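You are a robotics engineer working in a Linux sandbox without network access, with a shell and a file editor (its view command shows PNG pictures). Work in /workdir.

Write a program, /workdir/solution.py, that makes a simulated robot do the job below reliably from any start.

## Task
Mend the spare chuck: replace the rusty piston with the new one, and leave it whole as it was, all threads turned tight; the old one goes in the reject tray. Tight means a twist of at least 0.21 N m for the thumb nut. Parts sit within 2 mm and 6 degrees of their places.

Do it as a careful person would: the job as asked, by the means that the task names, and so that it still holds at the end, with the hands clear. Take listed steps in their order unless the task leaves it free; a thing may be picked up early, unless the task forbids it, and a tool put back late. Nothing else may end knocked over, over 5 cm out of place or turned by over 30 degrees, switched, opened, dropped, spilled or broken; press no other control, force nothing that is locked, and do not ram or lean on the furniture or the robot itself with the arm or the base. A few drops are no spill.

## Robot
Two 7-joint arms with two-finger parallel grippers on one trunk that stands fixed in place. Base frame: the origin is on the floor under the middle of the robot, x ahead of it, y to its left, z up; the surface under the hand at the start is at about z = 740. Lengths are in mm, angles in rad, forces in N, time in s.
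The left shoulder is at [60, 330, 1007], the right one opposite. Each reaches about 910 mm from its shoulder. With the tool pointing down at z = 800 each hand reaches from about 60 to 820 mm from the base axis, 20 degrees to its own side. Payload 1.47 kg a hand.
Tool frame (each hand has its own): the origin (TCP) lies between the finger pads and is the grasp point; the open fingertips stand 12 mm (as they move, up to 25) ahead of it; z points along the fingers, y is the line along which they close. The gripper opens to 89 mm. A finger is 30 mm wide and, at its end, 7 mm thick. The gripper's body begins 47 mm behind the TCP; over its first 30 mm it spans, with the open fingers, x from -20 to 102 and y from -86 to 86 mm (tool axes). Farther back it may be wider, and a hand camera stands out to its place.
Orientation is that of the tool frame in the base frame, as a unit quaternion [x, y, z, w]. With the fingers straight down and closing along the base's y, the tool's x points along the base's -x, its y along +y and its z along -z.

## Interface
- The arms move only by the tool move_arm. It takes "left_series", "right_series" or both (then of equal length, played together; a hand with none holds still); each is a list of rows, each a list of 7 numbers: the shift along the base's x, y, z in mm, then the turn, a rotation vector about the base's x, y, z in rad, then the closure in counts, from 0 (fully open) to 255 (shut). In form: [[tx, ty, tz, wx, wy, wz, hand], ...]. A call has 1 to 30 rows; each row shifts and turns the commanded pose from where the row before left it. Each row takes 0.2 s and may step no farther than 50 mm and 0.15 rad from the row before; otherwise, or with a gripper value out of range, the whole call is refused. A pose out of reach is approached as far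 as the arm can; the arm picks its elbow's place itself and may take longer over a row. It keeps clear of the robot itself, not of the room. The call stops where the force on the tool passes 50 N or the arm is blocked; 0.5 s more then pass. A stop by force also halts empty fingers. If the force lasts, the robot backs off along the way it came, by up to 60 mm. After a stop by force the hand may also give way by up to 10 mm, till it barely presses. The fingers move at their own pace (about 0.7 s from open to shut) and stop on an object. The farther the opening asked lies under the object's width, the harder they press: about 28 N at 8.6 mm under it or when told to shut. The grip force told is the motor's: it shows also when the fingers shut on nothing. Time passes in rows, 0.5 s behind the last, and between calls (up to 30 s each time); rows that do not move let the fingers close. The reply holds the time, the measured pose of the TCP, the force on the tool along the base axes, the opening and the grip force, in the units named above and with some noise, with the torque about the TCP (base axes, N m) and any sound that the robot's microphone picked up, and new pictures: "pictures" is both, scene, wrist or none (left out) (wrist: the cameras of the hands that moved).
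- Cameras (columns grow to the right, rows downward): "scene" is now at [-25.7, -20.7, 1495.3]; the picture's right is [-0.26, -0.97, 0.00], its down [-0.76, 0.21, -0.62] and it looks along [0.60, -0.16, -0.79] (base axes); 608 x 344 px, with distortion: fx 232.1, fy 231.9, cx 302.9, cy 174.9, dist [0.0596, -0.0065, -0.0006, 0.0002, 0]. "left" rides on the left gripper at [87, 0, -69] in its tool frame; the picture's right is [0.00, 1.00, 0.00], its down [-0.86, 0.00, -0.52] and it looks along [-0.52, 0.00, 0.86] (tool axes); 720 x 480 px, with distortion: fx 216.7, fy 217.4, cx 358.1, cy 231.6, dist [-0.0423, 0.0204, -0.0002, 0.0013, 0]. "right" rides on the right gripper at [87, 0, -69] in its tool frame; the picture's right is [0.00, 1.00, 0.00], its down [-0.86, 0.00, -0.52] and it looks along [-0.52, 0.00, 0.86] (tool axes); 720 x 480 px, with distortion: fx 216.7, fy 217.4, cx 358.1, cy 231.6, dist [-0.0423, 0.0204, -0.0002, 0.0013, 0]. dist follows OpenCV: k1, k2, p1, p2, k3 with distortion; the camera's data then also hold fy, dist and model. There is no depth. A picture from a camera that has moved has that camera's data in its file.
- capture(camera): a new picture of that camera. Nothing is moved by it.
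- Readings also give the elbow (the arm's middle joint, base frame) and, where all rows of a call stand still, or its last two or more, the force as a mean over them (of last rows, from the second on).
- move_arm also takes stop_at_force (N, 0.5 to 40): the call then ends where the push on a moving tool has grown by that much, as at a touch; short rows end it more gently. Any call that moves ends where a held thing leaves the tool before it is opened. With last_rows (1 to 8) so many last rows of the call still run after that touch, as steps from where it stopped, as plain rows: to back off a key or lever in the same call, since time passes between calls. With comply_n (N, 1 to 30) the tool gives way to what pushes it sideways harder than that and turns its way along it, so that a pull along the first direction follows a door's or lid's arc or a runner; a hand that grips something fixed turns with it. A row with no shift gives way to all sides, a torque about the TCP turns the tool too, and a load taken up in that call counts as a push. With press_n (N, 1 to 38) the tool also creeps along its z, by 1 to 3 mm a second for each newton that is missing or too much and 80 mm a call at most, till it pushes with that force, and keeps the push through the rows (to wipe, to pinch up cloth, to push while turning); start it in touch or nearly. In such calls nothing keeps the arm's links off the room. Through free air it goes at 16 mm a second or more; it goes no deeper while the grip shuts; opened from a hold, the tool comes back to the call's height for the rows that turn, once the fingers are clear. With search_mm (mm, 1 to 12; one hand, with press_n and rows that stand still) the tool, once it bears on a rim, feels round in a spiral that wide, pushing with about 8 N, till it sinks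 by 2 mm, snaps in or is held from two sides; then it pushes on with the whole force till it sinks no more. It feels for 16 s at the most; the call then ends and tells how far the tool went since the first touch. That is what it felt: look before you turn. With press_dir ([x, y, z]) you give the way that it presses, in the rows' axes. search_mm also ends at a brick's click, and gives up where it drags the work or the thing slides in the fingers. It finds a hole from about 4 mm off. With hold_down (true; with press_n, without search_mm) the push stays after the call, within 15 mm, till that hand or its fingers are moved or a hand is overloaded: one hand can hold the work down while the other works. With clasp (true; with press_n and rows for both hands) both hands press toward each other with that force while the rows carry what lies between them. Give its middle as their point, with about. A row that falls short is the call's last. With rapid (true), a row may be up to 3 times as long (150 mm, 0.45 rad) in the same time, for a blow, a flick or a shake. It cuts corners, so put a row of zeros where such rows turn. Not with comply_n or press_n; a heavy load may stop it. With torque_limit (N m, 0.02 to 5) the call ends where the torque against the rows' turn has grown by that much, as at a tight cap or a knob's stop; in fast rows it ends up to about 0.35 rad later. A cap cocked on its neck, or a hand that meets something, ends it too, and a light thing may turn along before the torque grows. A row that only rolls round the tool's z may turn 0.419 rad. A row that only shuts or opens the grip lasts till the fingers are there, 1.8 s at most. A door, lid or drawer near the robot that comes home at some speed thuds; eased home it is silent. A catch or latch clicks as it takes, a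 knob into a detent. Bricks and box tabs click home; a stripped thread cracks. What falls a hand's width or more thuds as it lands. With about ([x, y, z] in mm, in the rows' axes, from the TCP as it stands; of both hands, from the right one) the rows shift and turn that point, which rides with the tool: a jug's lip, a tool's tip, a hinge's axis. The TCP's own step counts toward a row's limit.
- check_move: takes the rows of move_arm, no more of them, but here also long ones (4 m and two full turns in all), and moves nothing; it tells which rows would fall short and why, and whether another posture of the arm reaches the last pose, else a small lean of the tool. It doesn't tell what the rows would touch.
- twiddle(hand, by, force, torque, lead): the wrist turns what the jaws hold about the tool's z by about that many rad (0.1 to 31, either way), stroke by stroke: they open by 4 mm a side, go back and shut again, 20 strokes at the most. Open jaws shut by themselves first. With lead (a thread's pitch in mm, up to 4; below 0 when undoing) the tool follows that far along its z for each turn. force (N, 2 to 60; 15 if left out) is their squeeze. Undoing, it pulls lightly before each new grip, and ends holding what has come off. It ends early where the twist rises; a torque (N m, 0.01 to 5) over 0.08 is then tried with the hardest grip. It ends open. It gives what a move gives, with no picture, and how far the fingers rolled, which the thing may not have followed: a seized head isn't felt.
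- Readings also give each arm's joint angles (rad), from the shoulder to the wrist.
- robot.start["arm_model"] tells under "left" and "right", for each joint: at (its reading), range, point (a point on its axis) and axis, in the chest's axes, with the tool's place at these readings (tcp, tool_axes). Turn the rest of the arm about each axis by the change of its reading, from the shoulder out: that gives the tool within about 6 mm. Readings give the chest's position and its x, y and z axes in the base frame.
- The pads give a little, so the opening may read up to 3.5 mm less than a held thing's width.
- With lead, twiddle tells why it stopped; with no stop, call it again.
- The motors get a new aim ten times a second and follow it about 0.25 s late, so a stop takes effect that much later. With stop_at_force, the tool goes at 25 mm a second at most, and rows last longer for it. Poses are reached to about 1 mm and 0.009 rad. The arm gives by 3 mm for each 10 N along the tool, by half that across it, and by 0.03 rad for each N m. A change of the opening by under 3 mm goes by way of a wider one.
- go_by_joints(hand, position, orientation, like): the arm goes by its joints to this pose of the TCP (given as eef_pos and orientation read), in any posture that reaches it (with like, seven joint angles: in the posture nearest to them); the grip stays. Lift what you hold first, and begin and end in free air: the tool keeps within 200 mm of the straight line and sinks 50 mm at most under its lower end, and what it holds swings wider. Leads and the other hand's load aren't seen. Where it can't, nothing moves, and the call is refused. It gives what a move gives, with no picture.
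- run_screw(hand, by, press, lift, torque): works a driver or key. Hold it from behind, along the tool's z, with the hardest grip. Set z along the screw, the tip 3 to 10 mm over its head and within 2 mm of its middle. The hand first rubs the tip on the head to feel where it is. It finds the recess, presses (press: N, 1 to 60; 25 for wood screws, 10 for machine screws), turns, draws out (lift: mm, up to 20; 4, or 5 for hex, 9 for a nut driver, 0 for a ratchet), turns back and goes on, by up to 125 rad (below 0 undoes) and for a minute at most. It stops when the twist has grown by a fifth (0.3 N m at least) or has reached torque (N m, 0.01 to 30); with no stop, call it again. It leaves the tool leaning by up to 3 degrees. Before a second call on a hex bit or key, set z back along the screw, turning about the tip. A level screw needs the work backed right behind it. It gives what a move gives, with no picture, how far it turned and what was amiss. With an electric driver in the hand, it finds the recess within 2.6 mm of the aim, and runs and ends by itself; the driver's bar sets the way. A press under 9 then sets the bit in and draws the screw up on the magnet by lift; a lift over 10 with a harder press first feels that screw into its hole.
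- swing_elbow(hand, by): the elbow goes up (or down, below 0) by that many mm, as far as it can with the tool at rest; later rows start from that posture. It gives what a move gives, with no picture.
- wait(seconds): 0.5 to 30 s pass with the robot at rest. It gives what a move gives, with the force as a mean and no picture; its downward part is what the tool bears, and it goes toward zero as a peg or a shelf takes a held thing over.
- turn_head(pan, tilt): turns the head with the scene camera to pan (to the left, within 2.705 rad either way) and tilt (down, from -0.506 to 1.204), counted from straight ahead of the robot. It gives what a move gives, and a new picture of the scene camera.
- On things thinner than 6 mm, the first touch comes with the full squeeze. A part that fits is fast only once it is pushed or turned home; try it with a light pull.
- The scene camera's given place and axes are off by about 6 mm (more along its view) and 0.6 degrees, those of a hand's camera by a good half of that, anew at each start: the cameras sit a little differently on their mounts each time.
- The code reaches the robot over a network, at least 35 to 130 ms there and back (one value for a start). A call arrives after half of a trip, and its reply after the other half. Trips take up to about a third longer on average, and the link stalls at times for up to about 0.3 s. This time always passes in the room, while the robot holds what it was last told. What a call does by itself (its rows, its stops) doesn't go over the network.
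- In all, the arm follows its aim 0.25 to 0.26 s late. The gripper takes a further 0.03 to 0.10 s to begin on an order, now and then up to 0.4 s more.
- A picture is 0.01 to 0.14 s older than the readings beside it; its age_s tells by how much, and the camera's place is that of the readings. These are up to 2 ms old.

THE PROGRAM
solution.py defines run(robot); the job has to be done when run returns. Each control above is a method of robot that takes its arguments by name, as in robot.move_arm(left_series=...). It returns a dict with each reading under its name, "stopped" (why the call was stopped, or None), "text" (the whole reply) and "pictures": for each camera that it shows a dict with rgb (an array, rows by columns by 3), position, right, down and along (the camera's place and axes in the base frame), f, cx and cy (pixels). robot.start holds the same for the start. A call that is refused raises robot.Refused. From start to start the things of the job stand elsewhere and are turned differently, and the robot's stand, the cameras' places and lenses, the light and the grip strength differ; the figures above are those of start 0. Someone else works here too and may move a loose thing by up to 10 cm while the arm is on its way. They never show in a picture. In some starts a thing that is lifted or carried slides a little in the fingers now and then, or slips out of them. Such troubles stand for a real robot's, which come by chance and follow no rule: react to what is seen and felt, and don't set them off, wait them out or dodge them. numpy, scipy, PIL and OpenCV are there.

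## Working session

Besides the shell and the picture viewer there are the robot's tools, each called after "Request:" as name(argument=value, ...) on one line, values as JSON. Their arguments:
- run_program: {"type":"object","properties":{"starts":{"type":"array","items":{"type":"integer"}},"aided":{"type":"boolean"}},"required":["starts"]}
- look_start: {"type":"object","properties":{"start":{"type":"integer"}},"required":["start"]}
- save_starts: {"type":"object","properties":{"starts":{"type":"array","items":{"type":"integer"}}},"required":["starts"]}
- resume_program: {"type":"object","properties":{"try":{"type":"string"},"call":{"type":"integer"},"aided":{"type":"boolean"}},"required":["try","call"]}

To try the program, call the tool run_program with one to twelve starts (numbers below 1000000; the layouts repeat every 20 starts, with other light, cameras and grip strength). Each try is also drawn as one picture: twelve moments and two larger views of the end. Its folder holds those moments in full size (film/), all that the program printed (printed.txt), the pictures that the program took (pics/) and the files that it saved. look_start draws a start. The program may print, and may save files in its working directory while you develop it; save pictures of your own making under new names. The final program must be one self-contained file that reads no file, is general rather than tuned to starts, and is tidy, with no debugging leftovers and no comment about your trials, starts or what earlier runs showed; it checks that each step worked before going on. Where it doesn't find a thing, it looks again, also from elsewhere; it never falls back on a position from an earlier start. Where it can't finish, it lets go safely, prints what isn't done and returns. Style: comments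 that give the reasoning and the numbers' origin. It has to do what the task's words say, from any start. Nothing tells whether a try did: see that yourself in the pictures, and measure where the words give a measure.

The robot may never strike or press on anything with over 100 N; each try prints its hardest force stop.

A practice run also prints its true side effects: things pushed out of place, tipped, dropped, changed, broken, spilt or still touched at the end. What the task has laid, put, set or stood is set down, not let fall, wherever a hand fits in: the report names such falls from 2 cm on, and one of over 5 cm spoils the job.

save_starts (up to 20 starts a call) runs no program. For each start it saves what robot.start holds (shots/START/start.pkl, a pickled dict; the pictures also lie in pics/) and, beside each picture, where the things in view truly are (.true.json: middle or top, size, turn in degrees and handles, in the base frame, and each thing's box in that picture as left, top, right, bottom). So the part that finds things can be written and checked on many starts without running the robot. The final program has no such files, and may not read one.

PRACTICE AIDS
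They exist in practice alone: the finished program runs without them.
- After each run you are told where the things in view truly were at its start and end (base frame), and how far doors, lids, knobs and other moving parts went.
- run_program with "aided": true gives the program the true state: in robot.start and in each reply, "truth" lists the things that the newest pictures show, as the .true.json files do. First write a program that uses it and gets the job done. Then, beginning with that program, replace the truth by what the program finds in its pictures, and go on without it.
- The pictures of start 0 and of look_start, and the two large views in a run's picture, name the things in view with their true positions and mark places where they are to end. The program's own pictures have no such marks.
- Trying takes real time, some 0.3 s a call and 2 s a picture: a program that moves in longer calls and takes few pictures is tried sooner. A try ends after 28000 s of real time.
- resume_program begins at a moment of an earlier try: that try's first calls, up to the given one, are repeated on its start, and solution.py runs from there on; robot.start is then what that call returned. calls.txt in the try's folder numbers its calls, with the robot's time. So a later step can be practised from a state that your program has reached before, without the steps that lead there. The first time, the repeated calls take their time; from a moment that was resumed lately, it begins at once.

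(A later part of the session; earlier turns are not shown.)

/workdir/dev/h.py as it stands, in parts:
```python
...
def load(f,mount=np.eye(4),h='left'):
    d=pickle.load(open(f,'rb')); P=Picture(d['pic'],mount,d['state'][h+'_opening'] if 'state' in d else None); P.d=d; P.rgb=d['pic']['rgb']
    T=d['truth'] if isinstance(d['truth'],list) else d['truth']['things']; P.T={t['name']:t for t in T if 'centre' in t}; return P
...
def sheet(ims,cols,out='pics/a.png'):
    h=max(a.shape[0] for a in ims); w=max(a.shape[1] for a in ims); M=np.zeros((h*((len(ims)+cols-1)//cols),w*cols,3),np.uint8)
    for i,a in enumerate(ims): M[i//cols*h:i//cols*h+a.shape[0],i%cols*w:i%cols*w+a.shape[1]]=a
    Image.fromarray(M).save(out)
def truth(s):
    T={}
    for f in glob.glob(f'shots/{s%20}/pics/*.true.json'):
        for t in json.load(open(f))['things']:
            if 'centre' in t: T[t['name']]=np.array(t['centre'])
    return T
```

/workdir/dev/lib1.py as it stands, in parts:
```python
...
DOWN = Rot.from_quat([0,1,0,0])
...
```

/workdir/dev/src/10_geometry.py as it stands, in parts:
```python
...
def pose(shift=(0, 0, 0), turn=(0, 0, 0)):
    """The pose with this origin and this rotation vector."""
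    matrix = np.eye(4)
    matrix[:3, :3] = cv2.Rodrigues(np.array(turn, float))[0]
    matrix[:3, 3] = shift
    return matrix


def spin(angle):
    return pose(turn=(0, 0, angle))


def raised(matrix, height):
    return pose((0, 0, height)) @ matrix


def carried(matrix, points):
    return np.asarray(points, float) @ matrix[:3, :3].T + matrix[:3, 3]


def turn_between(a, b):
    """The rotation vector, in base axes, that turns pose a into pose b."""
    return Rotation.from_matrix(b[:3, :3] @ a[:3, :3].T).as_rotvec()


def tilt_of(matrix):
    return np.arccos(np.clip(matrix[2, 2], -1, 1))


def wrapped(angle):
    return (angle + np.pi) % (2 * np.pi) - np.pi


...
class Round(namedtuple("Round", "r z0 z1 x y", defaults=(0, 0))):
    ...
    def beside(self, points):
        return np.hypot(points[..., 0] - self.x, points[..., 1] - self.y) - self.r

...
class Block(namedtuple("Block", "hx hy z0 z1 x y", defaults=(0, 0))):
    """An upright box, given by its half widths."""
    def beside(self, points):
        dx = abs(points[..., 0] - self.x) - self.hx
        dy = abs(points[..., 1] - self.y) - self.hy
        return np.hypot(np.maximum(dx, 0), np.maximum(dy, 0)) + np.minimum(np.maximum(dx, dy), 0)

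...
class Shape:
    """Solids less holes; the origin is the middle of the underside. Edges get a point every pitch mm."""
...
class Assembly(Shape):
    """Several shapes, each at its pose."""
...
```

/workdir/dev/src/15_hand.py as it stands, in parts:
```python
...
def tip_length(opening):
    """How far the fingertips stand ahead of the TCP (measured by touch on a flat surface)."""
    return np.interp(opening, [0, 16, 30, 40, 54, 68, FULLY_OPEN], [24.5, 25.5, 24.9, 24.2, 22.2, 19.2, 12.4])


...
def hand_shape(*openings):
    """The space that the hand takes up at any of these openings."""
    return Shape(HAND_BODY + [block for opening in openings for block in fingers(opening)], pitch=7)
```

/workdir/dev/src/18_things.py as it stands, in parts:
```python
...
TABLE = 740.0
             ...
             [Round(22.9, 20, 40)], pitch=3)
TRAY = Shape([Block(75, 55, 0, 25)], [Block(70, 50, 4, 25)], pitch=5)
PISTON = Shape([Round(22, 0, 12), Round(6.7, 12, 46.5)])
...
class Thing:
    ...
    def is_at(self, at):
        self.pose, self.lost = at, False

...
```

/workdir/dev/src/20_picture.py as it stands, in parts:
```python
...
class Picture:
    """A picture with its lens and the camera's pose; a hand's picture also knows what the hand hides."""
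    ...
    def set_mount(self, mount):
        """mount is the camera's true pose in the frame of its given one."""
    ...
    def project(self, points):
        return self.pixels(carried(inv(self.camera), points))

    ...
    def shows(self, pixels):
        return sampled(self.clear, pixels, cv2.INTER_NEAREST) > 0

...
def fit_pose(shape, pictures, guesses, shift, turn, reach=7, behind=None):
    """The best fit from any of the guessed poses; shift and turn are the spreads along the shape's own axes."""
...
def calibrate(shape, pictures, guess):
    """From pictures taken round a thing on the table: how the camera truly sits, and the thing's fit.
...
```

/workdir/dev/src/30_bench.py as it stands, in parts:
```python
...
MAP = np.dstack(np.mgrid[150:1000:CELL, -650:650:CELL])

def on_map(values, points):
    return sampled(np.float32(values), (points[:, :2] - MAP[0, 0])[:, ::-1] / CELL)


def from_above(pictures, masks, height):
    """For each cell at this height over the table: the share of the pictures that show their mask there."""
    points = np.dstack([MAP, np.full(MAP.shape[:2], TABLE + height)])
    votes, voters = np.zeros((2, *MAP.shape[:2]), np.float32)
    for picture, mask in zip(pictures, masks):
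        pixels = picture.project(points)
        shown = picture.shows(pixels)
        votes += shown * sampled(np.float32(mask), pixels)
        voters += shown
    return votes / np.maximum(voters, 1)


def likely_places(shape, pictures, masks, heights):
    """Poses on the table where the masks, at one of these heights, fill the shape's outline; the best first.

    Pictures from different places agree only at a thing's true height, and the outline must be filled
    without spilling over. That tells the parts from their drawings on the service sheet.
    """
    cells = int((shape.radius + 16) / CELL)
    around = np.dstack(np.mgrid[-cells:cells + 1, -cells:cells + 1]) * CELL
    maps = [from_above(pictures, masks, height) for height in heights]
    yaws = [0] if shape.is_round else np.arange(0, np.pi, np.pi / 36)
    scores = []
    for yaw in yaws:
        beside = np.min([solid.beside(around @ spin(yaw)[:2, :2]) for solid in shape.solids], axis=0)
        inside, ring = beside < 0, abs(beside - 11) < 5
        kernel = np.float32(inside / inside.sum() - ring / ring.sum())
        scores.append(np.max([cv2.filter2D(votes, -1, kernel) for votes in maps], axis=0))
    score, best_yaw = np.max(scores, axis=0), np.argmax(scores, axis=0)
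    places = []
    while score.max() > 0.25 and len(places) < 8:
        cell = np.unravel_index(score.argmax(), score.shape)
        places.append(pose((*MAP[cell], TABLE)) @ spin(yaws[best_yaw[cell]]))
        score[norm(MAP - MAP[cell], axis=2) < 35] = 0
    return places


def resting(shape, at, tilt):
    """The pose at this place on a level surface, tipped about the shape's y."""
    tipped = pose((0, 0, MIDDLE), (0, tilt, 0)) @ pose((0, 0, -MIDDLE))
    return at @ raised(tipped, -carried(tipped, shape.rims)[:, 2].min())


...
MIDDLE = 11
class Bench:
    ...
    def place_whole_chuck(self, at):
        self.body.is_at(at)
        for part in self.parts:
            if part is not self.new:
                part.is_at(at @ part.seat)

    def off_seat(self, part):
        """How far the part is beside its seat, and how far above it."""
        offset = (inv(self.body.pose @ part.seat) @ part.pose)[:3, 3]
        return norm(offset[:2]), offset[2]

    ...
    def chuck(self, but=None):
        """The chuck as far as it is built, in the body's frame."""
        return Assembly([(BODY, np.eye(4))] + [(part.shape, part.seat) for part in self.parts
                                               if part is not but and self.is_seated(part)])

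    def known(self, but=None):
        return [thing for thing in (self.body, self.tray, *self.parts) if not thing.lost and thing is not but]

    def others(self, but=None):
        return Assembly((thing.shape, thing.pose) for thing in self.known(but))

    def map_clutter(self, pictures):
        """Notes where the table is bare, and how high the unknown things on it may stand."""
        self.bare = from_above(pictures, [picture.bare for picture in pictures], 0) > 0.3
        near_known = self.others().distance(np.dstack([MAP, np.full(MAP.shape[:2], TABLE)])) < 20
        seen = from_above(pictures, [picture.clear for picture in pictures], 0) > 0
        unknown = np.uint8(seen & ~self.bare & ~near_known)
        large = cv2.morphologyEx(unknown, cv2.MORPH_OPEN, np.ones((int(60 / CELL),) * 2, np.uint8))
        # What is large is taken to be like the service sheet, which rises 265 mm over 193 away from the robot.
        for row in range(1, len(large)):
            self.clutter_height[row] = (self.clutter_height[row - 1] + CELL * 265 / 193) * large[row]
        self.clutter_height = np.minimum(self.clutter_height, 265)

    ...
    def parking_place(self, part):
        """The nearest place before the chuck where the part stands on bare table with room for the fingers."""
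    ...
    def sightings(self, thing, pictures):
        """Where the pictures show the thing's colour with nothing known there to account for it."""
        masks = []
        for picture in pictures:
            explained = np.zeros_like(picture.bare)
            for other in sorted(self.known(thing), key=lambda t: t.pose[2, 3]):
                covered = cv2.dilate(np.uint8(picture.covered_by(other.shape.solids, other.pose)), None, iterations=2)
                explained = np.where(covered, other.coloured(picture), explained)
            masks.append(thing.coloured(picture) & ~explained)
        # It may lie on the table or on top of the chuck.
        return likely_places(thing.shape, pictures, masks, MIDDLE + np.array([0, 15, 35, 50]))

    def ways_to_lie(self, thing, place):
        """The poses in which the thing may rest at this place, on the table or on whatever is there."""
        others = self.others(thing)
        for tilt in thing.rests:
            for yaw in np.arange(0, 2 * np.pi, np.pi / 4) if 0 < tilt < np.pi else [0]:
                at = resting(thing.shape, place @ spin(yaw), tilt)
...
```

View /workdir/pics/a.png

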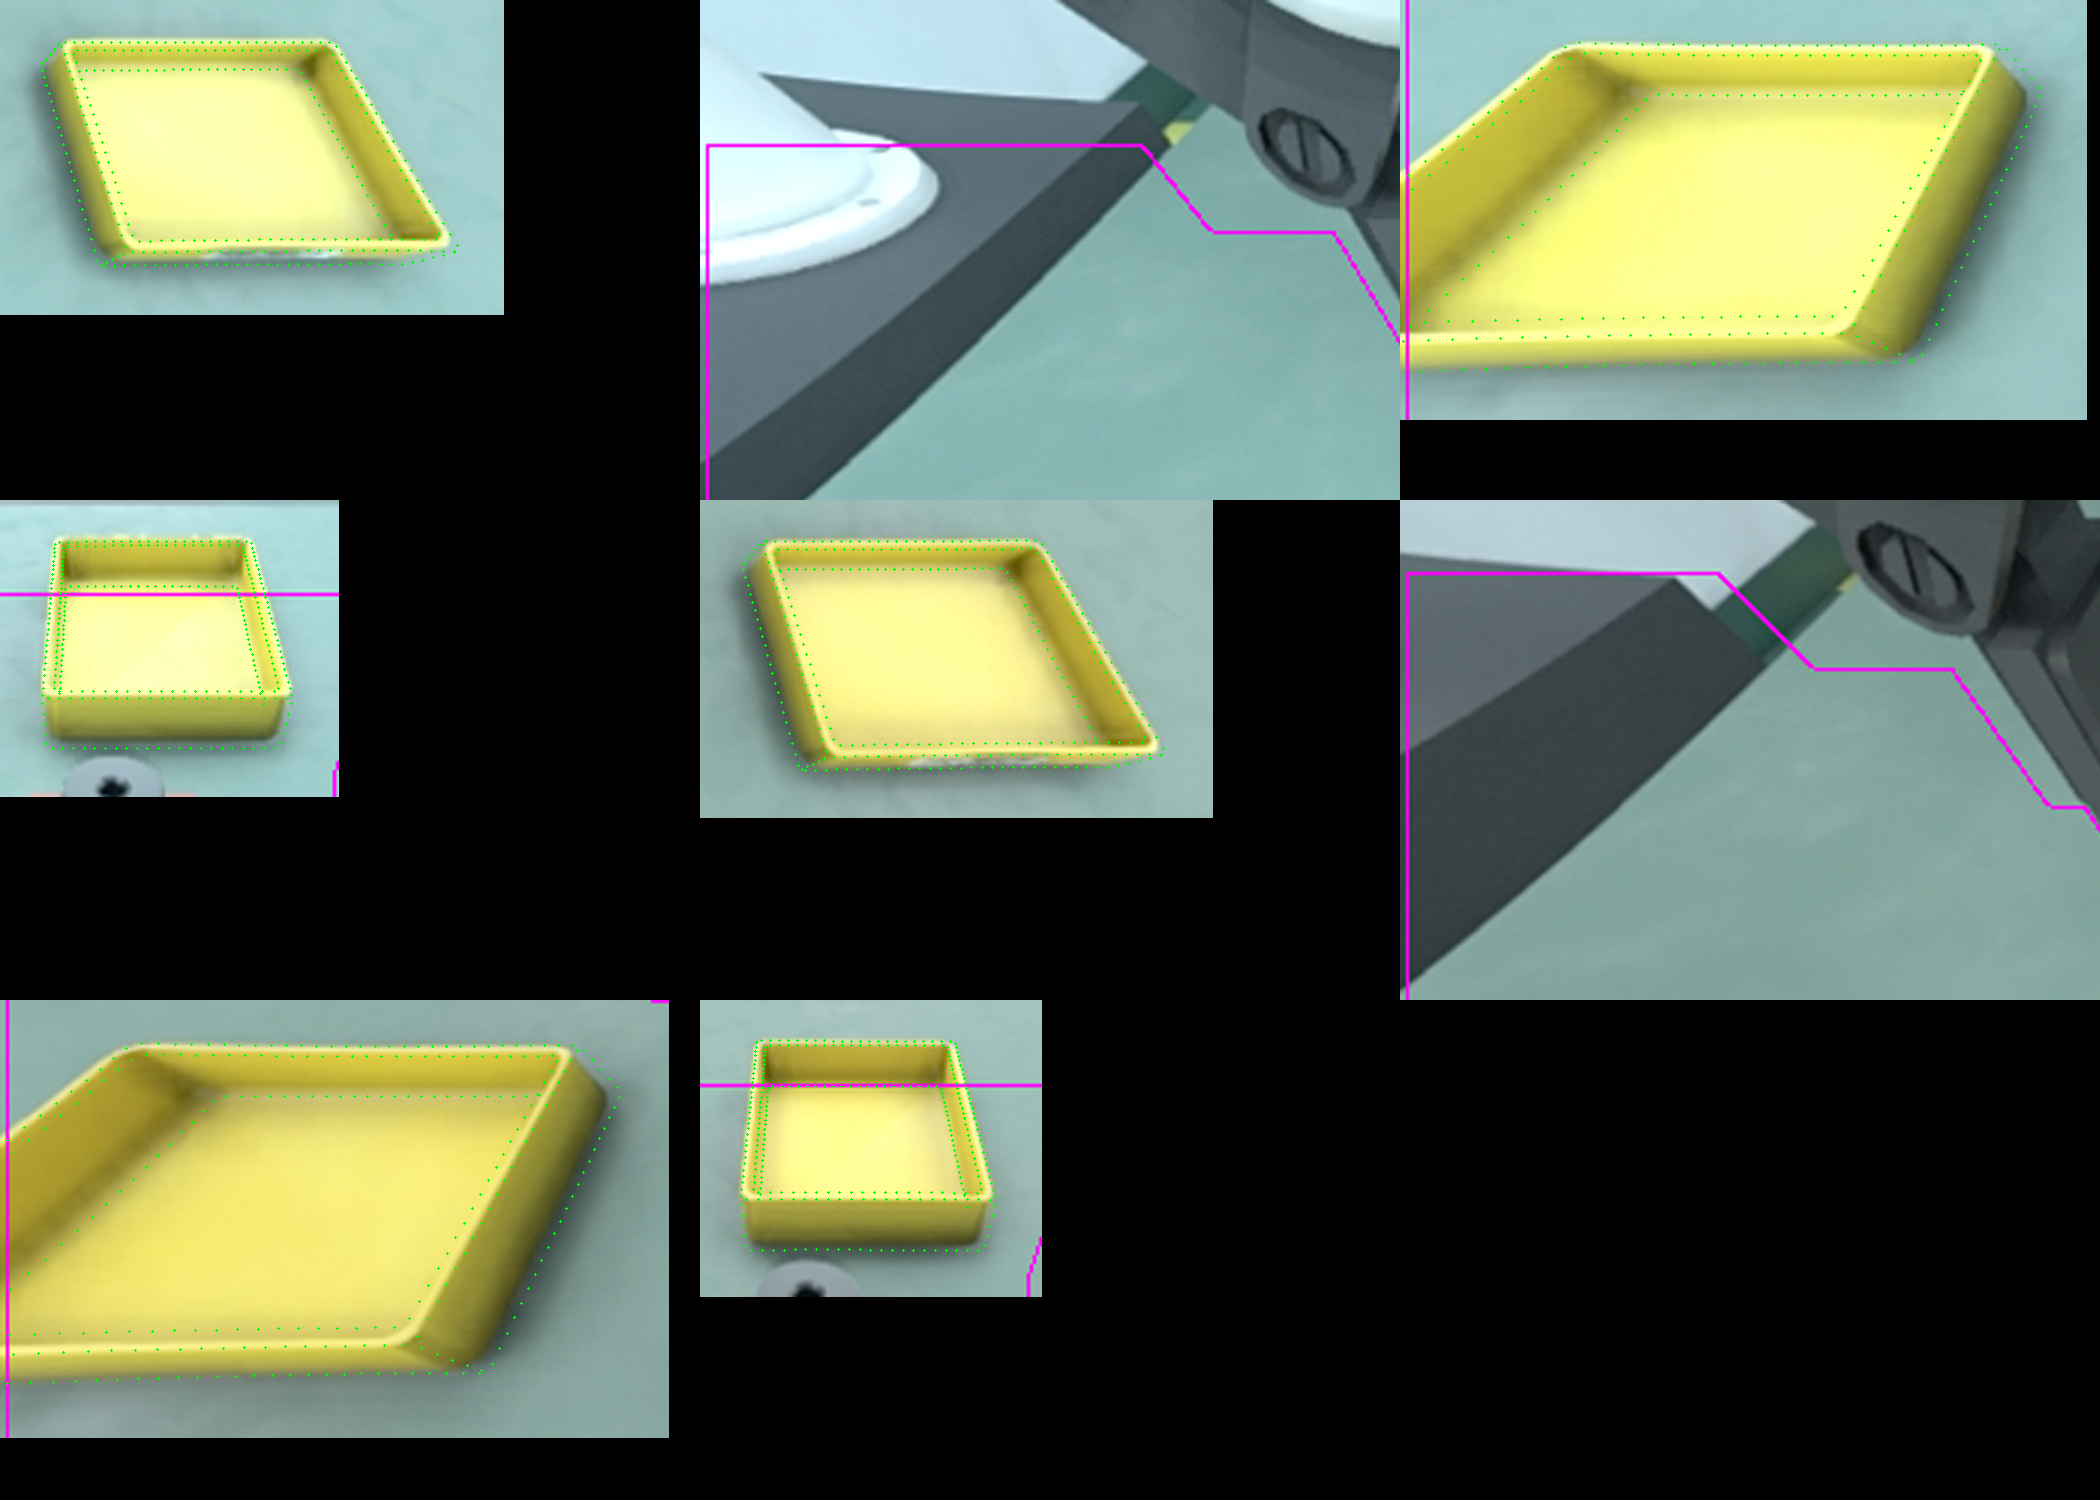

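```bash
cd /workdir && python3 - <<'EOF'
import re
def sub(f,a,b):
    s=open(f).read(); assert s.count(a)==1,(f,a,s.count(a)); open(f,'w').write(s.replace(a,b))
sub('dev/src/18_things.py',"TRAY = Shape([Block(75, 55, 0, 25)], [Block(70, 50, 4, 25)], pitch=5)","TRAY = Shape([Block(74.5, 54.5, 3.5, 24.5)], [Block(71.5, 51.5, 5, 24.5)], pitch=5)")
f='dev/src/30_bench.py'
sub(f,'''def likely_places(shape, pictures, masks, heights):
    """Poses on the table where the masks, at one of these heights, fill the shape's outline; the best first.''','''def likely_places(shape, pictures, masks, height):
    """Poses on the table where the masks, at this height, fill the shape's outline; the best first.''')
sub(f,"    maps = [from_above(pictures, masks, height) for height in heights]\n","    votes = from_above(pictures, masks, height)\n")
sub(f,"""        kernel = np.float32(inside / inside.sum() - ring / ring.sum())
        scores.append(np.max([cv2.filter2D(votes, -1, kernel) for votes in maps], axis=0))
""","""        scores.append(cv2.filter2D(votes, -1, np.float32(inside / inside.sum() - ring / ring.sum())))
""")
sub(f,"axis=2) < 35] = 0","axis=2) < shape.radius + 20] = 0")
sub(f,"""        # It may lie on the table or on top of the chuck.
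        return likely_places(thing.shape, pictures, masks, MIDDLE + np.array([0, 15, 35, 50]))
""","""        # It may lie on the table or on top of the chuck.
        ground = np.zeros(MAP.shape[:2])
        for other in {self.body, self.cover} & set(self.known(thing)):
            cells = carried(inv(other.pose), map_points(0))
            for solid in other.shape.solids:
                ground = np.maximum(ground, (solid.beside(cells) < 3) * (other.pose[2, 3] - TABLE + solid.z1))
        return likely_places(thing.shape, pictures, masks, ground + MIDDLE)
""")
sub(f,"    points = np.dstack([MAP, np.full(MAP.shape[:2], TABLE + height)])\n","")
sub(f,"picture.project(points)","picture.project(map_points(height))")
sub(f,"np.dstack([MAP, np.full(MAP.shape[:2], TABLE)])","map_points(0)")
sub(f,"def on_map(","""def map_points(height):
    return np.dstack([MAP, np.full(MAP.shape[:2], TABLE + height)])


def on_map(""")
EOF
cat > dev/ed.py <<'EOF'
def sub(f,a,b):
    import glob
    f=glob.glob(f'/workdir/dev/src/{f}*')[0] if '/' not in f else f
    s=open(f).read(); assert s.count(a)==1,(f,a[:80],s.count(a)); open(f,'w').write(s.replace(a,b))
EOF
cat > dev/t8.py <<'EOF'
exec(open('dev/h.py').read())
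M=pickle.load(open('dev/mounts.pkl','rb'))
for s in (1,2,3,4,5,6,7,8,9,11,13,14):
    T=truth(s); b=Bench(); t=time.time(); x=M[s]
    pics=[load(f'runs/009_start{s}/snap_{n}.pkl',pose(x[:3],x[3:6])) for n in ('over','cal0','cal1','cal2','cal3')]
    b.place_whole_chuck(pose(x[6:9])@spin(np.pi/2))
    print(s,end=' ')
    for th in (b.tray,b.new):
      for ps in (pics[:1],pics[1:]):
        pl=b.sightings(th,ps); fs=[fit_pose(th.shape,ps,[p],(5,5,0),(0,0,.05),behind=b.others(th)) for p in pl]
        print(pl[0][:2,3]-T[th.name][:2],(fs[0].pose[:2,3]-T[th.name][:2]).round(1),[round(f.score,2) for f in fs[:4]],end=' | ')
      th.is_at(fs[0].pose)
    print()
EOF
python3 dev/t8.py
```

```text
1 [ 5.  -7.5] [-0.2  0.2] [0.75] | [-2.5  7.5] [0.  3.2] [0.51] | [-2.5  0.5] [0.5 0.3] [0.77, 0.16, 0.14, 0.11] | [-2.5  0.5] [0.7 0.4] [0.64, 0.06, 0.06, 0.1] | 
2 [ 2.5 -7.5] [-1.1 -0.9] [0.75] | [-2.5  5. ] [-0.8  0.6] [0.54] | [-1.5  1. ] [-1.7  0.1] [0.61, 0.23, 0.09, 0.24] | [-1.5  1. ] [-1.9  0.6] [0.63, 0.16, 0.07, 0.07] | 
3 [ 2.5 -7.5] [-0.6 -0.6] [0.72] | [-2.5  2.5] [-0.1 -1.1] [0.54] | [-1.   0.5] [-0.3 -0.7] [0.8, 0.19, 0.09, 0.23] | [1.5 0.5] [-0.  -0.6] [0.61, 0.17, 0.06, 0.06] | 
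4 [ 5.  -7.5] [ 1.4 -0.4] [0.69] | [-2.5  2.5] [-1.2 -0.5] [0.53] | [1.5 3. ] [1.6 0. ] [0.79, 0.26, 0.22, 0.09] | [4. 3.] [0.6 0.2] [0.62, 0.23, 0.09, 0.06] | 
5 [  2.5 -10. ] [-0.5 -1.2] [0.65] | [0.  7.5] [0.9 4.8] [0.46] | [-3. -3.] [-1.1 -0.8] [0.69, 0.1, 0.19, 0.23] | [-0.5 -0.5] [0.8 0.4] [0.46, 0.11, 0.06, 0.07] | 
6 [  2.5 -10. ] [ 0.1 -1.6] [0.67] | [-5.  5.] [-2.2  1.2] [0.38] | [-1.5  2. ] [0.3 0. ] [0.75, 0.33, 0.13, 0.12] | [-1.5  2. ] [-0.1  0.4] [0.66, 0.05, 0.09, 0.15] | 
7 [  2.5 -10. ] [-1.4 -1.2] [0.6] | [-2.5  7.5] [-0.2  4.1] [0.52] | [-6.  -2.5] [-2.5 -1.3] [0.62, 0.11, 0.24, 0.14] | [-1.  -2.5] [-1.4 -0.4] [0.44, 0.13, 0.1, 0.17] | 
8 [ 5.  -7.5] [ 0.3 -0.6] [0.72] | [-2.5  5. ] [-0.7  2.8] [0.48] | [-2.5  0. ] [0.7 1.2] [0.77, 0.2, 0.2, 0.16] | [0. 0.] [0.  1.1] [0.57, 0.22, 0.09, 0.07] | 
9 [ 2.5 -5. ] [-0.5  0.9] [0.74] | [0.  7.5] [0.1 4.2] [0.48] | [-3.5  2. ] [-1.3  2.2] [0.76, 0.26, 0.13, 0.09] | [-1.  -0.5] [-0.1 -0.2] [0.51, 0.1, 0.21, 0.06] | 
11 [ 2.5 -7.5] [-2.1  0.2] [0.58] | [-2.5  7.5] [0.4 3.9] [0.45] | [-4. -2.] [-1.8  0.3] [0.56, 0.18, 0.17, 0.27] | [ 1. -2.] [ 1.3 -1.9] [0.27, 0.14, 0.13, 0.09] | 
13 [ 2.5 -7.5] [-0.8  0.1] [0.73] | [-2.5  5. ] [-0.2  0.5] [0.5] | [-3.5  0. ] [-1.2  0.3] [0.77, 0.23, 0.23, 0.11] | [-1.  0.] [-0.9  1.2] [0.53, 0.08, 0.15, 0.04] | 
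14 [ 2.5 -7.5] [-1.4 -0.2] [0.67] | [-2.5  5. ] [0.  2.4] [0.58] | [-2.5  1. ] [-1.4 -0. ] [0.66, 0.2, 0.22, 0.24] | [-217.5 -229. ] [-218.2 -229.4] [0.07, 0.07, 0.11, 0.15] | 
```

```bash
cd /workdir && cat > dev/src/40_arm.py <<'EOF'
# ---------------------------------------------------------------------------
# An arm
# ---------------------------------------------------------------------------

STILL = np.zeros(6)
# The last joint ends at 3.05 rad either way. Planned poses keep farther off, as the elbow's place shifts it.
WRIST_END, WRIST_PLANNED = 2.9, 2.55
# From the arm model: the wrist is 247 mm behind the TCP and 76 mm beside the tool's axis, and
# upper arm and forearm take it 649 mm from the shoulder when quite straight.
WRIST_BEHIND, WRIST_BESIDE, STRETCH = 247, 76, 628


class Arm:
    def __init__(self, robot, side):
        self.robot, self.side, self.reply = robot, side, robot.start
        model = robot.start["arm_model"][side]
        self.shoulder = robot.start["chest position"] + np.dot(model["point"][0], robot.start["chest axes"])
        self.sense = -np.sign(np.dot(model["axis"][6], model["tool_axes"][2]))
        self.outward = np.sign(self.shoulder[1])
        self.asked_opening = FULLY_OPEN
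        self.mount = np.eye(4)

    def reading(self, name):
        return self.reply[f"{self.side}_{name}"]

    @property
    def tool(self):
        return pose(self.reading("eef_pos"), Rotation.from_quat(self.reading("orientation")).as_rotvec())

    @property
    def opening(self):
        return self.reading("opening")

    @property
    def wrist(self):
        """The last joint's angle, anticlockwise from above; at 0 the camera is on the side away from the shoulder."""
        return self.sense * self.reading("joint angles")[6]

    def yaw_at_zero_wrist(self, point):
        return np.pi + np.arctan2(point[1] - self.shoulder[1], point[0] - self.shoulder[0])

    def angles(self, tool, near=0):
        """The tool's lean from straight down (a rotation vector) and about the wrist angle that it takes."""
        axis = np.array([tool[1, 2], -tool[0, 2], 0])
        lean = axis * np.arctan2(norm(axis), -tool[2, 2]) / max(norm(axis), 1e-9)
        yaw = yaw_of(pose(turn=-lean) @ tool @ DOWN)
        return lean, near + wrapped(yaw - self.yaw_at_zero_wrist(tool[:3, 3]) - near)

    def pointing_down(self, point, wrist):
        """The tool at this point, or as near it as the arm easily reaches."""
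        offset = point - self.shoulder
        farthest = WRIST_BESIDE + np.sqrt((STRETCH - 20) ** 2 - (offset[2] + WRIST_BEHIND) ** 2)
        offset[:2] *= min(1, farthest / norm(offset[:2]))
        return pose(self.shoulder + offset) @ spin(self.yaw_at_zero_wrist(point) + wrist) @ DOWN

    def awkwardness(self, tool, most_lean):
        """Endless out of reach; least with the tool upright and its camera on the near side, away from the sheet."""
        if -tool[2, 2] < np.cos(most_lean):
            return np.inf
        x, y, z = carried(inv(tool), self.shoulder)
        lean, wrist = self.angles(tool)
        if np.hypot(np.hypot(x, y) - WRIST_BESIDE, z + WRIST_BEHIND) > STRETCH or abs(wrist) > WRIST_PLANNED:
            return np.inf
        return norm(lean) + 0.1 * abs(abs(wrist) - 2.2) + 0.01 * abs(wrist - self.wrist)

    def reaches(self, tool):
        """The rules above hold for a nearly upright tool; about one that leans more, the robot is asked."""
        if tilt_of(tool @ DOWN) < 0.35:
            return True
        poses = self.way(self.tool, tool, 50)[::3] + [tool]
        return "fall short" not in self.robot.check_move(**self.series(self.steps(poses)))["text"]

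    def way(self, start, end, stride):
        """Poses a row apart, from the tool as it is turned now, that keep the wrist from its ends."""
        (lean_0, wrist_0), (lean_1, wrist_1) = self.angles(start, self.wrist), self.angles(end)
        first = np.r_[start[:3, 3], lean_0, self.yaw_at_zero_wrist(start[:3, 3]) + wrist_0]
        last = np.r_[end[:3, 3], lean_1, self.yaw_at_zero_wrist(end[:3, 3]) + wrist_1]
        stations = [first]
        # A row may roll by 0.419 rad if it does nothing else, so long rolls come first; other rows turn 0.15.
        if abs(wrist_1 - wrist_0) > 0.6:
            rows = int(abs(wrist_1 - wrist_0) / 0.4) + 1
            stations += list(np.linspace(first, first + np.r_[STILL, wrist_1 - wrist_0], rows + 1)[1:])
        rest = last - stations[-1]
        rows = int(max(norm(rest[:3]) / stride, (norm(rest[3:6]) + abs(rest[6])) / 0.13)) + 1
        stations += list(np.linspace(stations[-1], last, rows + 1)[1:])
        return [pose(s[:3], s[3:6]) @ spin(s[6]) @ DOWN for s in stations]

    def steps(self, poses):
        return [np.r_[b[:3, 3] - a[:3, 3], turn_between(a, b)] for a, b in zip([self.tool] + poses, poses)]

    def series(self, steps):
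        closure = 255 * (1 - np.clip(self.asked_opening / FULLY_OPEN, 0, 1))
        return {f"{self.side}_series": [np.r_[step, closure].round(5).tolist() for step in steps]}

    def play(self, steps, **limits):
        """Plays the rows; tells whether something stopped them."""
        for first in range(0, len(steps), 30):
            self.reply = self.robot.move_arm(**self.series(steps[first:first + 30]), **limits)
            if self.reply["stopped"]:
                return True
        return False

    def follow(self, poses):
        """Tells whether the tool got to the last pose; falling short isn't reported, so it is measured."""
        stopped = self.play(self.steps(poses))
        miss, = self.steps(poses[-1:])
        return not stopped and norm(miss[:3]) < 10 and norm(miss[3:]) < 0.06

    def settle(self, target):
        """Works off what a move left over, as far as the arm's finest steps (0.7 mm, 0.009 rad) allow."""
        for _ in range(6):
            miss, = self.steps([target])
            if norm(miss[:2]) < 0.4 and abs(miss[2]) < 0.8 and norm(miss[3:]) < 0.007:
                return
            self.play(divided(0.7 * miss, 5, 0.05))

    def set_fingers(self, opening):
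        self.asked_opening = opening
        self.play([STILL])

    def roll_to(self, wrist, lead=0, **limits):
        """Rolls to this wrist angle, rising by lead for each turn anticlockwise; tells whether it was stopped."""
        angle = wrist - self.wrist
        axis = -self.tool[:3, 2]
        return self.play(divided(np.r_[axis * lead * angle / (2 * np.pi), axis * angle], 1, 0.4), **limits)

    def twist(self):
        """The torque on the tool about the vertical. One reading scatters by 0.025, so four are averaged."""
        readings = [self.reading("moment")[2]]
        for _ in range(3):
            self.play([STILL])
            readings.append(self.reading("moment")[2])
        return np.mean(readings)

    def look(self):
        # The picture can be 0.14 s older than the camera's pose, so the arm has to be quite at rest.
        self.play([STILL] * 2, pictures="wrist")
        return Picture(self.reply["pictures"][self.side], self.mount, self.opening)

    def stand_aside(self):
        """Before and beside its own shoulder, the hand is out of the other's way and of the head's view."""
        aside = self.pointing_down(self.shoulder + (240, 150 * self.outward, 0), -2.2 * self.outward)
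        if not self.follow(self.way(self.tool, aside, 45)):
            raise Setback(f"the {self.side} hand did not get out of the way")


def divided(step, stride, turn_stride=0.1):
    """A shift and turn (six numbers) cut into equal rows of at most these strides."""
    rows = int(max(norm(step[:3]) / stride, norm(step[3:]) / turn_stride)) + 1
    return [step / rows] * rows


def rising(height, stride):
    return divided(np.array([0, 0, height, 0, 0, 0]), stride)


EOF
cat > dev/src/50_grasp.py <<'EOF'
# ---------------------------------------------------------------------------
# Choosing a grip
# ---------------------------------------------------------------------------

# A part that fell over is set down as upright as the hand can turn it; from the smaller tilts it
# rights itself. A nut on its head needs two goes, the first of which lays it on its rim.
SET_DOWN_TILTS = (0, 0.3, 0.5, 0.8, np.pi / 2)
# With the tool leaning farther than this, the wrist comes near the table.
MOST_LEAN = 1.1


def turned_about(part, at):
    """The poses that the part can't be told apart in."""
    return [at @ spin(yaw) for yaw in np.arange(0, 2 * np.pi, np.pi / 18 if part.shape.is_round else np.pi)]


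def tipped_at(part, place, tilt):
    return [resting(part.shape, at, way) for at in turned_about(part, place) for way in {tilt, -tilt}]


def grips(part):
    """Tool poses in the part's frame: upright before leaning, deep before shallow, central before off-centre."""
    hand, itself = hand_shape(part.loose_opening), Assembly([(part.shape, np.eye(4))])
    for lean, aside, depth in product(sorted(np.arange(-31, 32) / 10, key=abs), (0, 4, -4), (12, 9, 5)):
        grip = pose((0, 0, part.grip_height), (0, lean, 0)) @ DOWN @ pose((aside, 0, depth - tip_length(part.width)))
        if gap(hand, grip, itself) > 2:
            yield grip


def handiest(bench, arm, part, poses, grip, most_lean=MOST_LEAN, room=1.5):
    """Of these poses of the part, the one where the arm best holds it by this grip, or None."""
    others = bench.others(part)
    for awkwardness, index in sorted((arm.awkwardness(at @ grip, most_lean), i) for i, at in enumerate(poses)):
        tool = poses[index] @ grip
        if awkwardness < np.inf and bench.has_room(part.hand, tool, others, room) and arm.reaches(tool):
            return poses[index]
    return None


def choose_grip(bench, arms, part, places):
    """An arm, the part's pose turned to suit it, and a grip by which the part gets to one of the places.

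    Where there is none, the grip at least serves to stand the part before the chuck, in both arms' reach.
    """
    # A slight lean adds 70 mm of reach, but a nut has to be turned about the tool's own axis.
    choices = [(places, 0.05 if part in bench.nuts else 0.33)]
    if not bench.is_on_stud(part):
        parking = bench.parking_place(part)
        choices += [(tipped_at(part, parking, tilt), MOST_LEAN) for tilt in SET_DOWN_TILTS]
    starts = turned_about(part, part.pose)
    for (ends, most_lean), arm in product(choices, arms):
        for grip in grips(part):
            if all(min(arm.awkwardness(at @ grip, most_lean) for at in poses) < np.inf for poses in (starts, ends)):
                start = handiest(bench, arm, part, starts, grip, most_lean)
                if start is not None and handiest(bench, arm, part, ends, grip, most_lean) is not None:
                    return arm, start, grip
    part.lost = True
    raise Setback(f"no hand can get at the {part.name}")


EOF
cat > dev/src/60_mechanic.py <<'EOF'
# ---------------------------------------------------------------------------
# The work
# ---------------------------------------------------------------------------

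# Heights of the TCP over the table. At NEAR the fingertips pass over the chuck (69 mm) with a finger's
# breadth to spare; from FAR the hand camera sees most of the table.
NEAR, FAR = 112, 240
# Parts are carried just over the tallest loose thing (47 mm), so that one that slips doesn't fall far.
CARRY = 55
# The task asks for 0.21 N m. The torque reading is good to about 0.02, and the pads slip from about 0.35.
TWIST_AIMED, TWIST_ENOUGH = 0.32, 0.25


class Mechanic:
    """Does the steps with one arm at a time; the other stands aside."""

    def __init__(self, robot, bench):
        self.robot, self.bench = robot, bench
        self.arms = [Arm(robot, "left"), Arm(robot, "right")]
        self.wide_views = self.look_around()
        self.held, self.in_hand = None, None

    @property
    def arm(self):
        return self.arms[0]

    # Moving

    def travel(self, target):
        """Up, across at the lowest height that clears everything by 8 mm, and down to the target."""
        arm, here = self.arm, self.arm.tool
        load = Assembly([(hand_shape(arm.opening), np.eye(4))] + ([(self.held.shape, self.in_hand)] if self.held else []))
        others = self.bench.others(self.held)
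        hang = max(tool[2, 3] - carried(tool, load.rims)[:, 2].min() for tool in (here, target))
        for z in TABLE + CARRY + hang + np.arange(0, 250, 5):
            start, end = (raised(tool, max(z - tool[2, 3], 0)) for tool in (here, target))
            if all(self.bench.has_room(load, tool, others, 8) for tool in arm.way(start, end, 12)):
                break
        else:
            raise Setback("there is no free way for the hand")
        stride = 20 if self.held else 40
        climb = [raised(here, h) for h in np.arange(0, start[2, 3] - here[2, 3], stride)[1:]] + [start]
        descent = [raised(end, -h) for h in np.arange(0, end[2, 3] - target[2, 3], stride)] + [target]
        arrived = arm.follow(climb + arm.way(start, end, stride) + descent)
        self.check_hold()
        if not arrived:
            raise Setback("the hand did not get where it was sent")

    def lower(self, target, stride):
        """Goes down till something bears, slowly for the last 5 mm; tells how far over the target that was."""
        height = self.arm.tool[2, 3] - target[2, 3]
        # 5 N is twice the heaviest part's weight, and more than a part that fits rubs on its way in.
        self.arm.play(rising(min(5 - height, 0), stride) + rising(-min(height, 5) - 6, 1.2), stop_at_force=5)
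        self.check_hold()
        return self.arm.tool[2, 3] - target[2, 3]

    def withdraw(self):
        """Lets go of whatever is between the fingers, rises clear of it, and opens wide for the camera."""
        arm = self.arm
        if arm.reading("grip_force") > 3:
            arm.set_fingers(arm.opening + 14)
        self.held = None
        arm.play(rising(max(TABLE + NEAR - arm.tool[2, 3], 0), 15))
        arm.set_fingers(FULLY_OPEN)

    def check_hold(self):
        # The pads give by up to 3.5 mm.
        if self.held and self.arm.opening < self.held.width - 5:
            part, self.held = self.held, None
            part.pose, part.lost = self.arm.tool @ self.in_hand, True
            raise Setback(f"the {part.name} slipped out of the fingers")

    # Looking

    def look_around(self):
        """Yields pictures of the table: those at hand first, then ones by the head with the arms aside."""
        start = self.robot.start
        yield [Picture(data, opening=start.get(f"{name}_opening")) for name, data in start["pictures"].items()]
        for pan in cycle((0, 0.5, -0.5)):
            for arm in self.arms:
                arm.stand_aside()
            yield [Picture(self.robot.turn_head(pan=pan, tilt=0.9)["pictures"]["scene"])]

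    def view(self, point, height, wrist):
        tool = self.arm.pointing_down(np.r_[point[:2], TABLE + height], wrist)
        while not self.bench.has_room(hand_shape(FULLY_OPEN), tool, self.bench.others(), 15):
            tool = self.arm.pointing_down(tool[:3, 3] + (-10, 0, 5), wrist)
        self.travel(tool)
        return self.arm.look()

    def overview(self, point):
        """Three pictures from before the point, far enough apart to see past the fingers and the chuck."""
        return [self.view(point + (-70, y * self.arm.outward, 0), FAR, -2.45 * self.arm.outward) for y in (130, -130, 0)]

    def circle(self, points):
        """Close pictures from over these points, each from another side."""
        wrists = np.linspace(1, -1, len(points)) * np.copysign(2.2, self.arm.wrist)
        return [self.view(point, NEAR + 8, wrist) for point, wrist in zip(points, wrists)]

    def calibrate_camera(self, overview):
        """Also brings all known poses into line with this arm's own readings."""
        bench = self.bench
        close = self.circle(carried(bench.body.pose, [(50, 0, 0), (-50, 0, 0)] * 2))
        mount, fit = calibrate(bench.chuck(), overview[-1:] + close, bench.body.pose)
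        if fit.score < GOOD_FIT:
            raise Setback("the close pictures of the chuck don't agree")
        self.arm.mount, change = mount, fit.pose @ inv(bench.body.pose)
        for thing in bench.known():
            thing.is_at(change @ thing.pose)
        for picture in overview:
            picture.set_mount(mount)

    def survey(self):
        bench = self.bench
        bench.find_chuck(next(self.wide_views))
        self.arms.sort(key=lambda arm: norm(bench.body.pose[:3, 3] - arm.shoulder))
        self.arms[1].stand_aside()
        pictures = self.overview(bench.body.pose[:3, 3])
        bench.find_chuck(pictures)
        self.calibrate_camera(pictures)
        for thing in (bench.tray, bench.new):
            bench.measure(thing, pictures, bench.sightings(thing, pictures))
        bench.map_clutter(pictures)

    def look_at(self, thing, picture=None):
        if not self.bench.measure(thing, [picture or self.arm.look()], [thing.pose]):
            raise Setback(f"the {thing.name} is not where it was expected")

    def search(self, thing):
        """Looks from afar for where the thing may be, then closely from three sides for how it lies there."""
        bench = self.bench
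        last = bench.body.pose if thing.pose is None else thing.pose
        for shift in [(0, 0, 0), (-120, 200, 0), (-120, -200, 0)]:
            pictures = self.overview(last[:3, 3] + shift)
            for place in bench.sightings(thing, pictures)[:3] + [pose((*last[:2, 3], TABLE))]:
                if bench.recognise(thing, self.circle([place[:3, 3]] * 3), place):
                    bench.map_clutter(pictures)
                    return
        raise Setback(f"the {thing.name} is nowhere to be seen")

    def look_in_hand(self, picture):
        """Notes if the part has slid; between the pads it can only shift along them and tip about their axis."""
        part, tool = self.held, self.arm.tool
        expected = tool @ self.in_hand
        behind = self.bench.others(part)
        fit = fit_pose(part.shape, [picture], [expected], (0, 1, 1), (0, 0, 0), 3, behind)
        # One picture tells distance poorly, so the part is taken to have slid only where that plainly shows.
        if fit.score < 0.8 * self.grip_score or abs(fit.pose[2, 3] - expected[2, 3]) > 0.8:
            pivot = pose((0, 0, part.grip_height))
            guesses = [raised(expected, -drop) @ pivot @ pose(turn=(0, tip, 0)) @ inv(pivot)
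                       for drop, tip in product((0, 4, 8), (0, -0.15, 0.15))]
            slid = fit_pose(part.shape, [picture], guesses, (3, 1, 3), (0, 0.1, 0), 7, behind)
            fit = max(fit, slid, key=lambda f: f.score)
        if fit.score > 0.6 * self.grip_score:
            self.in_hand = inv(tool) @ fit.pose

    # Picking up and putting down

    def pick_up(self, part, places):
        bench = self.bench
        arm, part.pose, grip = choose_grip(bench, self.arms, part, places)
        if arm is not self.arm:
            self.arm.stand_aside()
            self.arms.reverse()
            self.calibrate_camera(self.overview(bench.body.pose[:3, 3]))
        target = part.pose @ grip
        self.travel(raised(target, max(TABLE + NEAR - target[2, 3], 35)))
        self.look_at(part)
        target = part.pose @ grip
        arm.set_fingers(part.loose_opening)
        arm.follow([raised(target, arm.tool[2, 3] - target[2, 3])])
        arm.play(rising(target[2, 3] - arm.tool[2, 3], 5), stop_at_force=5)
        if arm.tool[2, 3] > target[2, 3] + 3:
            part.lost = True
            raise Setback(f"the fingers met something over the {part.name}")
        arm.settle(target)
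        self.grip(part)
        # It still rests on its support, which fixes its height: now one picture tells how it is held.
        fit = bench.refit(part, [arm.look()], [part.pose], reach=3)
        self.in_hand, self.grip_score = inv(arm.tool) @ fit.pose, fit.score
        if bench.is_on_stud(part):
            self.unscrew(part)
        self.held = part
        height = (arm.tool @ self.in_hand)[2, 3] - TABLE
        if bench.off_seat(part)[0] < 5 and arm.play(rising(max(part.entry + 3 - height, 0), 4), stop_at_force=20):
            self.check_hold()
            self.held, part.lost = None, True
            raise Setback(f"the {part.name} sticks")

    def grip(self, part, squeeze=10):
        """The force grows with the mm asked under the part's width, and is full (28 N) from about 9."""
        self.arm.set_fingers(part.width - squeeze)
        if abs(self.arm.opening - part.width) > 4:
            part.lost = True
            raise Setback(f"the fingers did not close on the {part.name}")

    def carry_over(self, places, height):
        """Holds the part over the handiest of the places; gives that place and a picture from there."""
        # Little room is asked for, as the grip was chosen with room to spare and is now only measured.
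        place = handiest(self.bench, self.arm, self.held, places, self.planned_grip())
        if place is None:
            raise Setback(f"the {self.held.name} needs another grip")
        self.travel(raised(place, TABLE + height - place[2, 3]) @ inv(self.in_hand))
        picture = self.arm.look()
        self.check_hold()
        self.look_in_hand(picture)
        return place, picture

EOF
```

```text
(no output)
```

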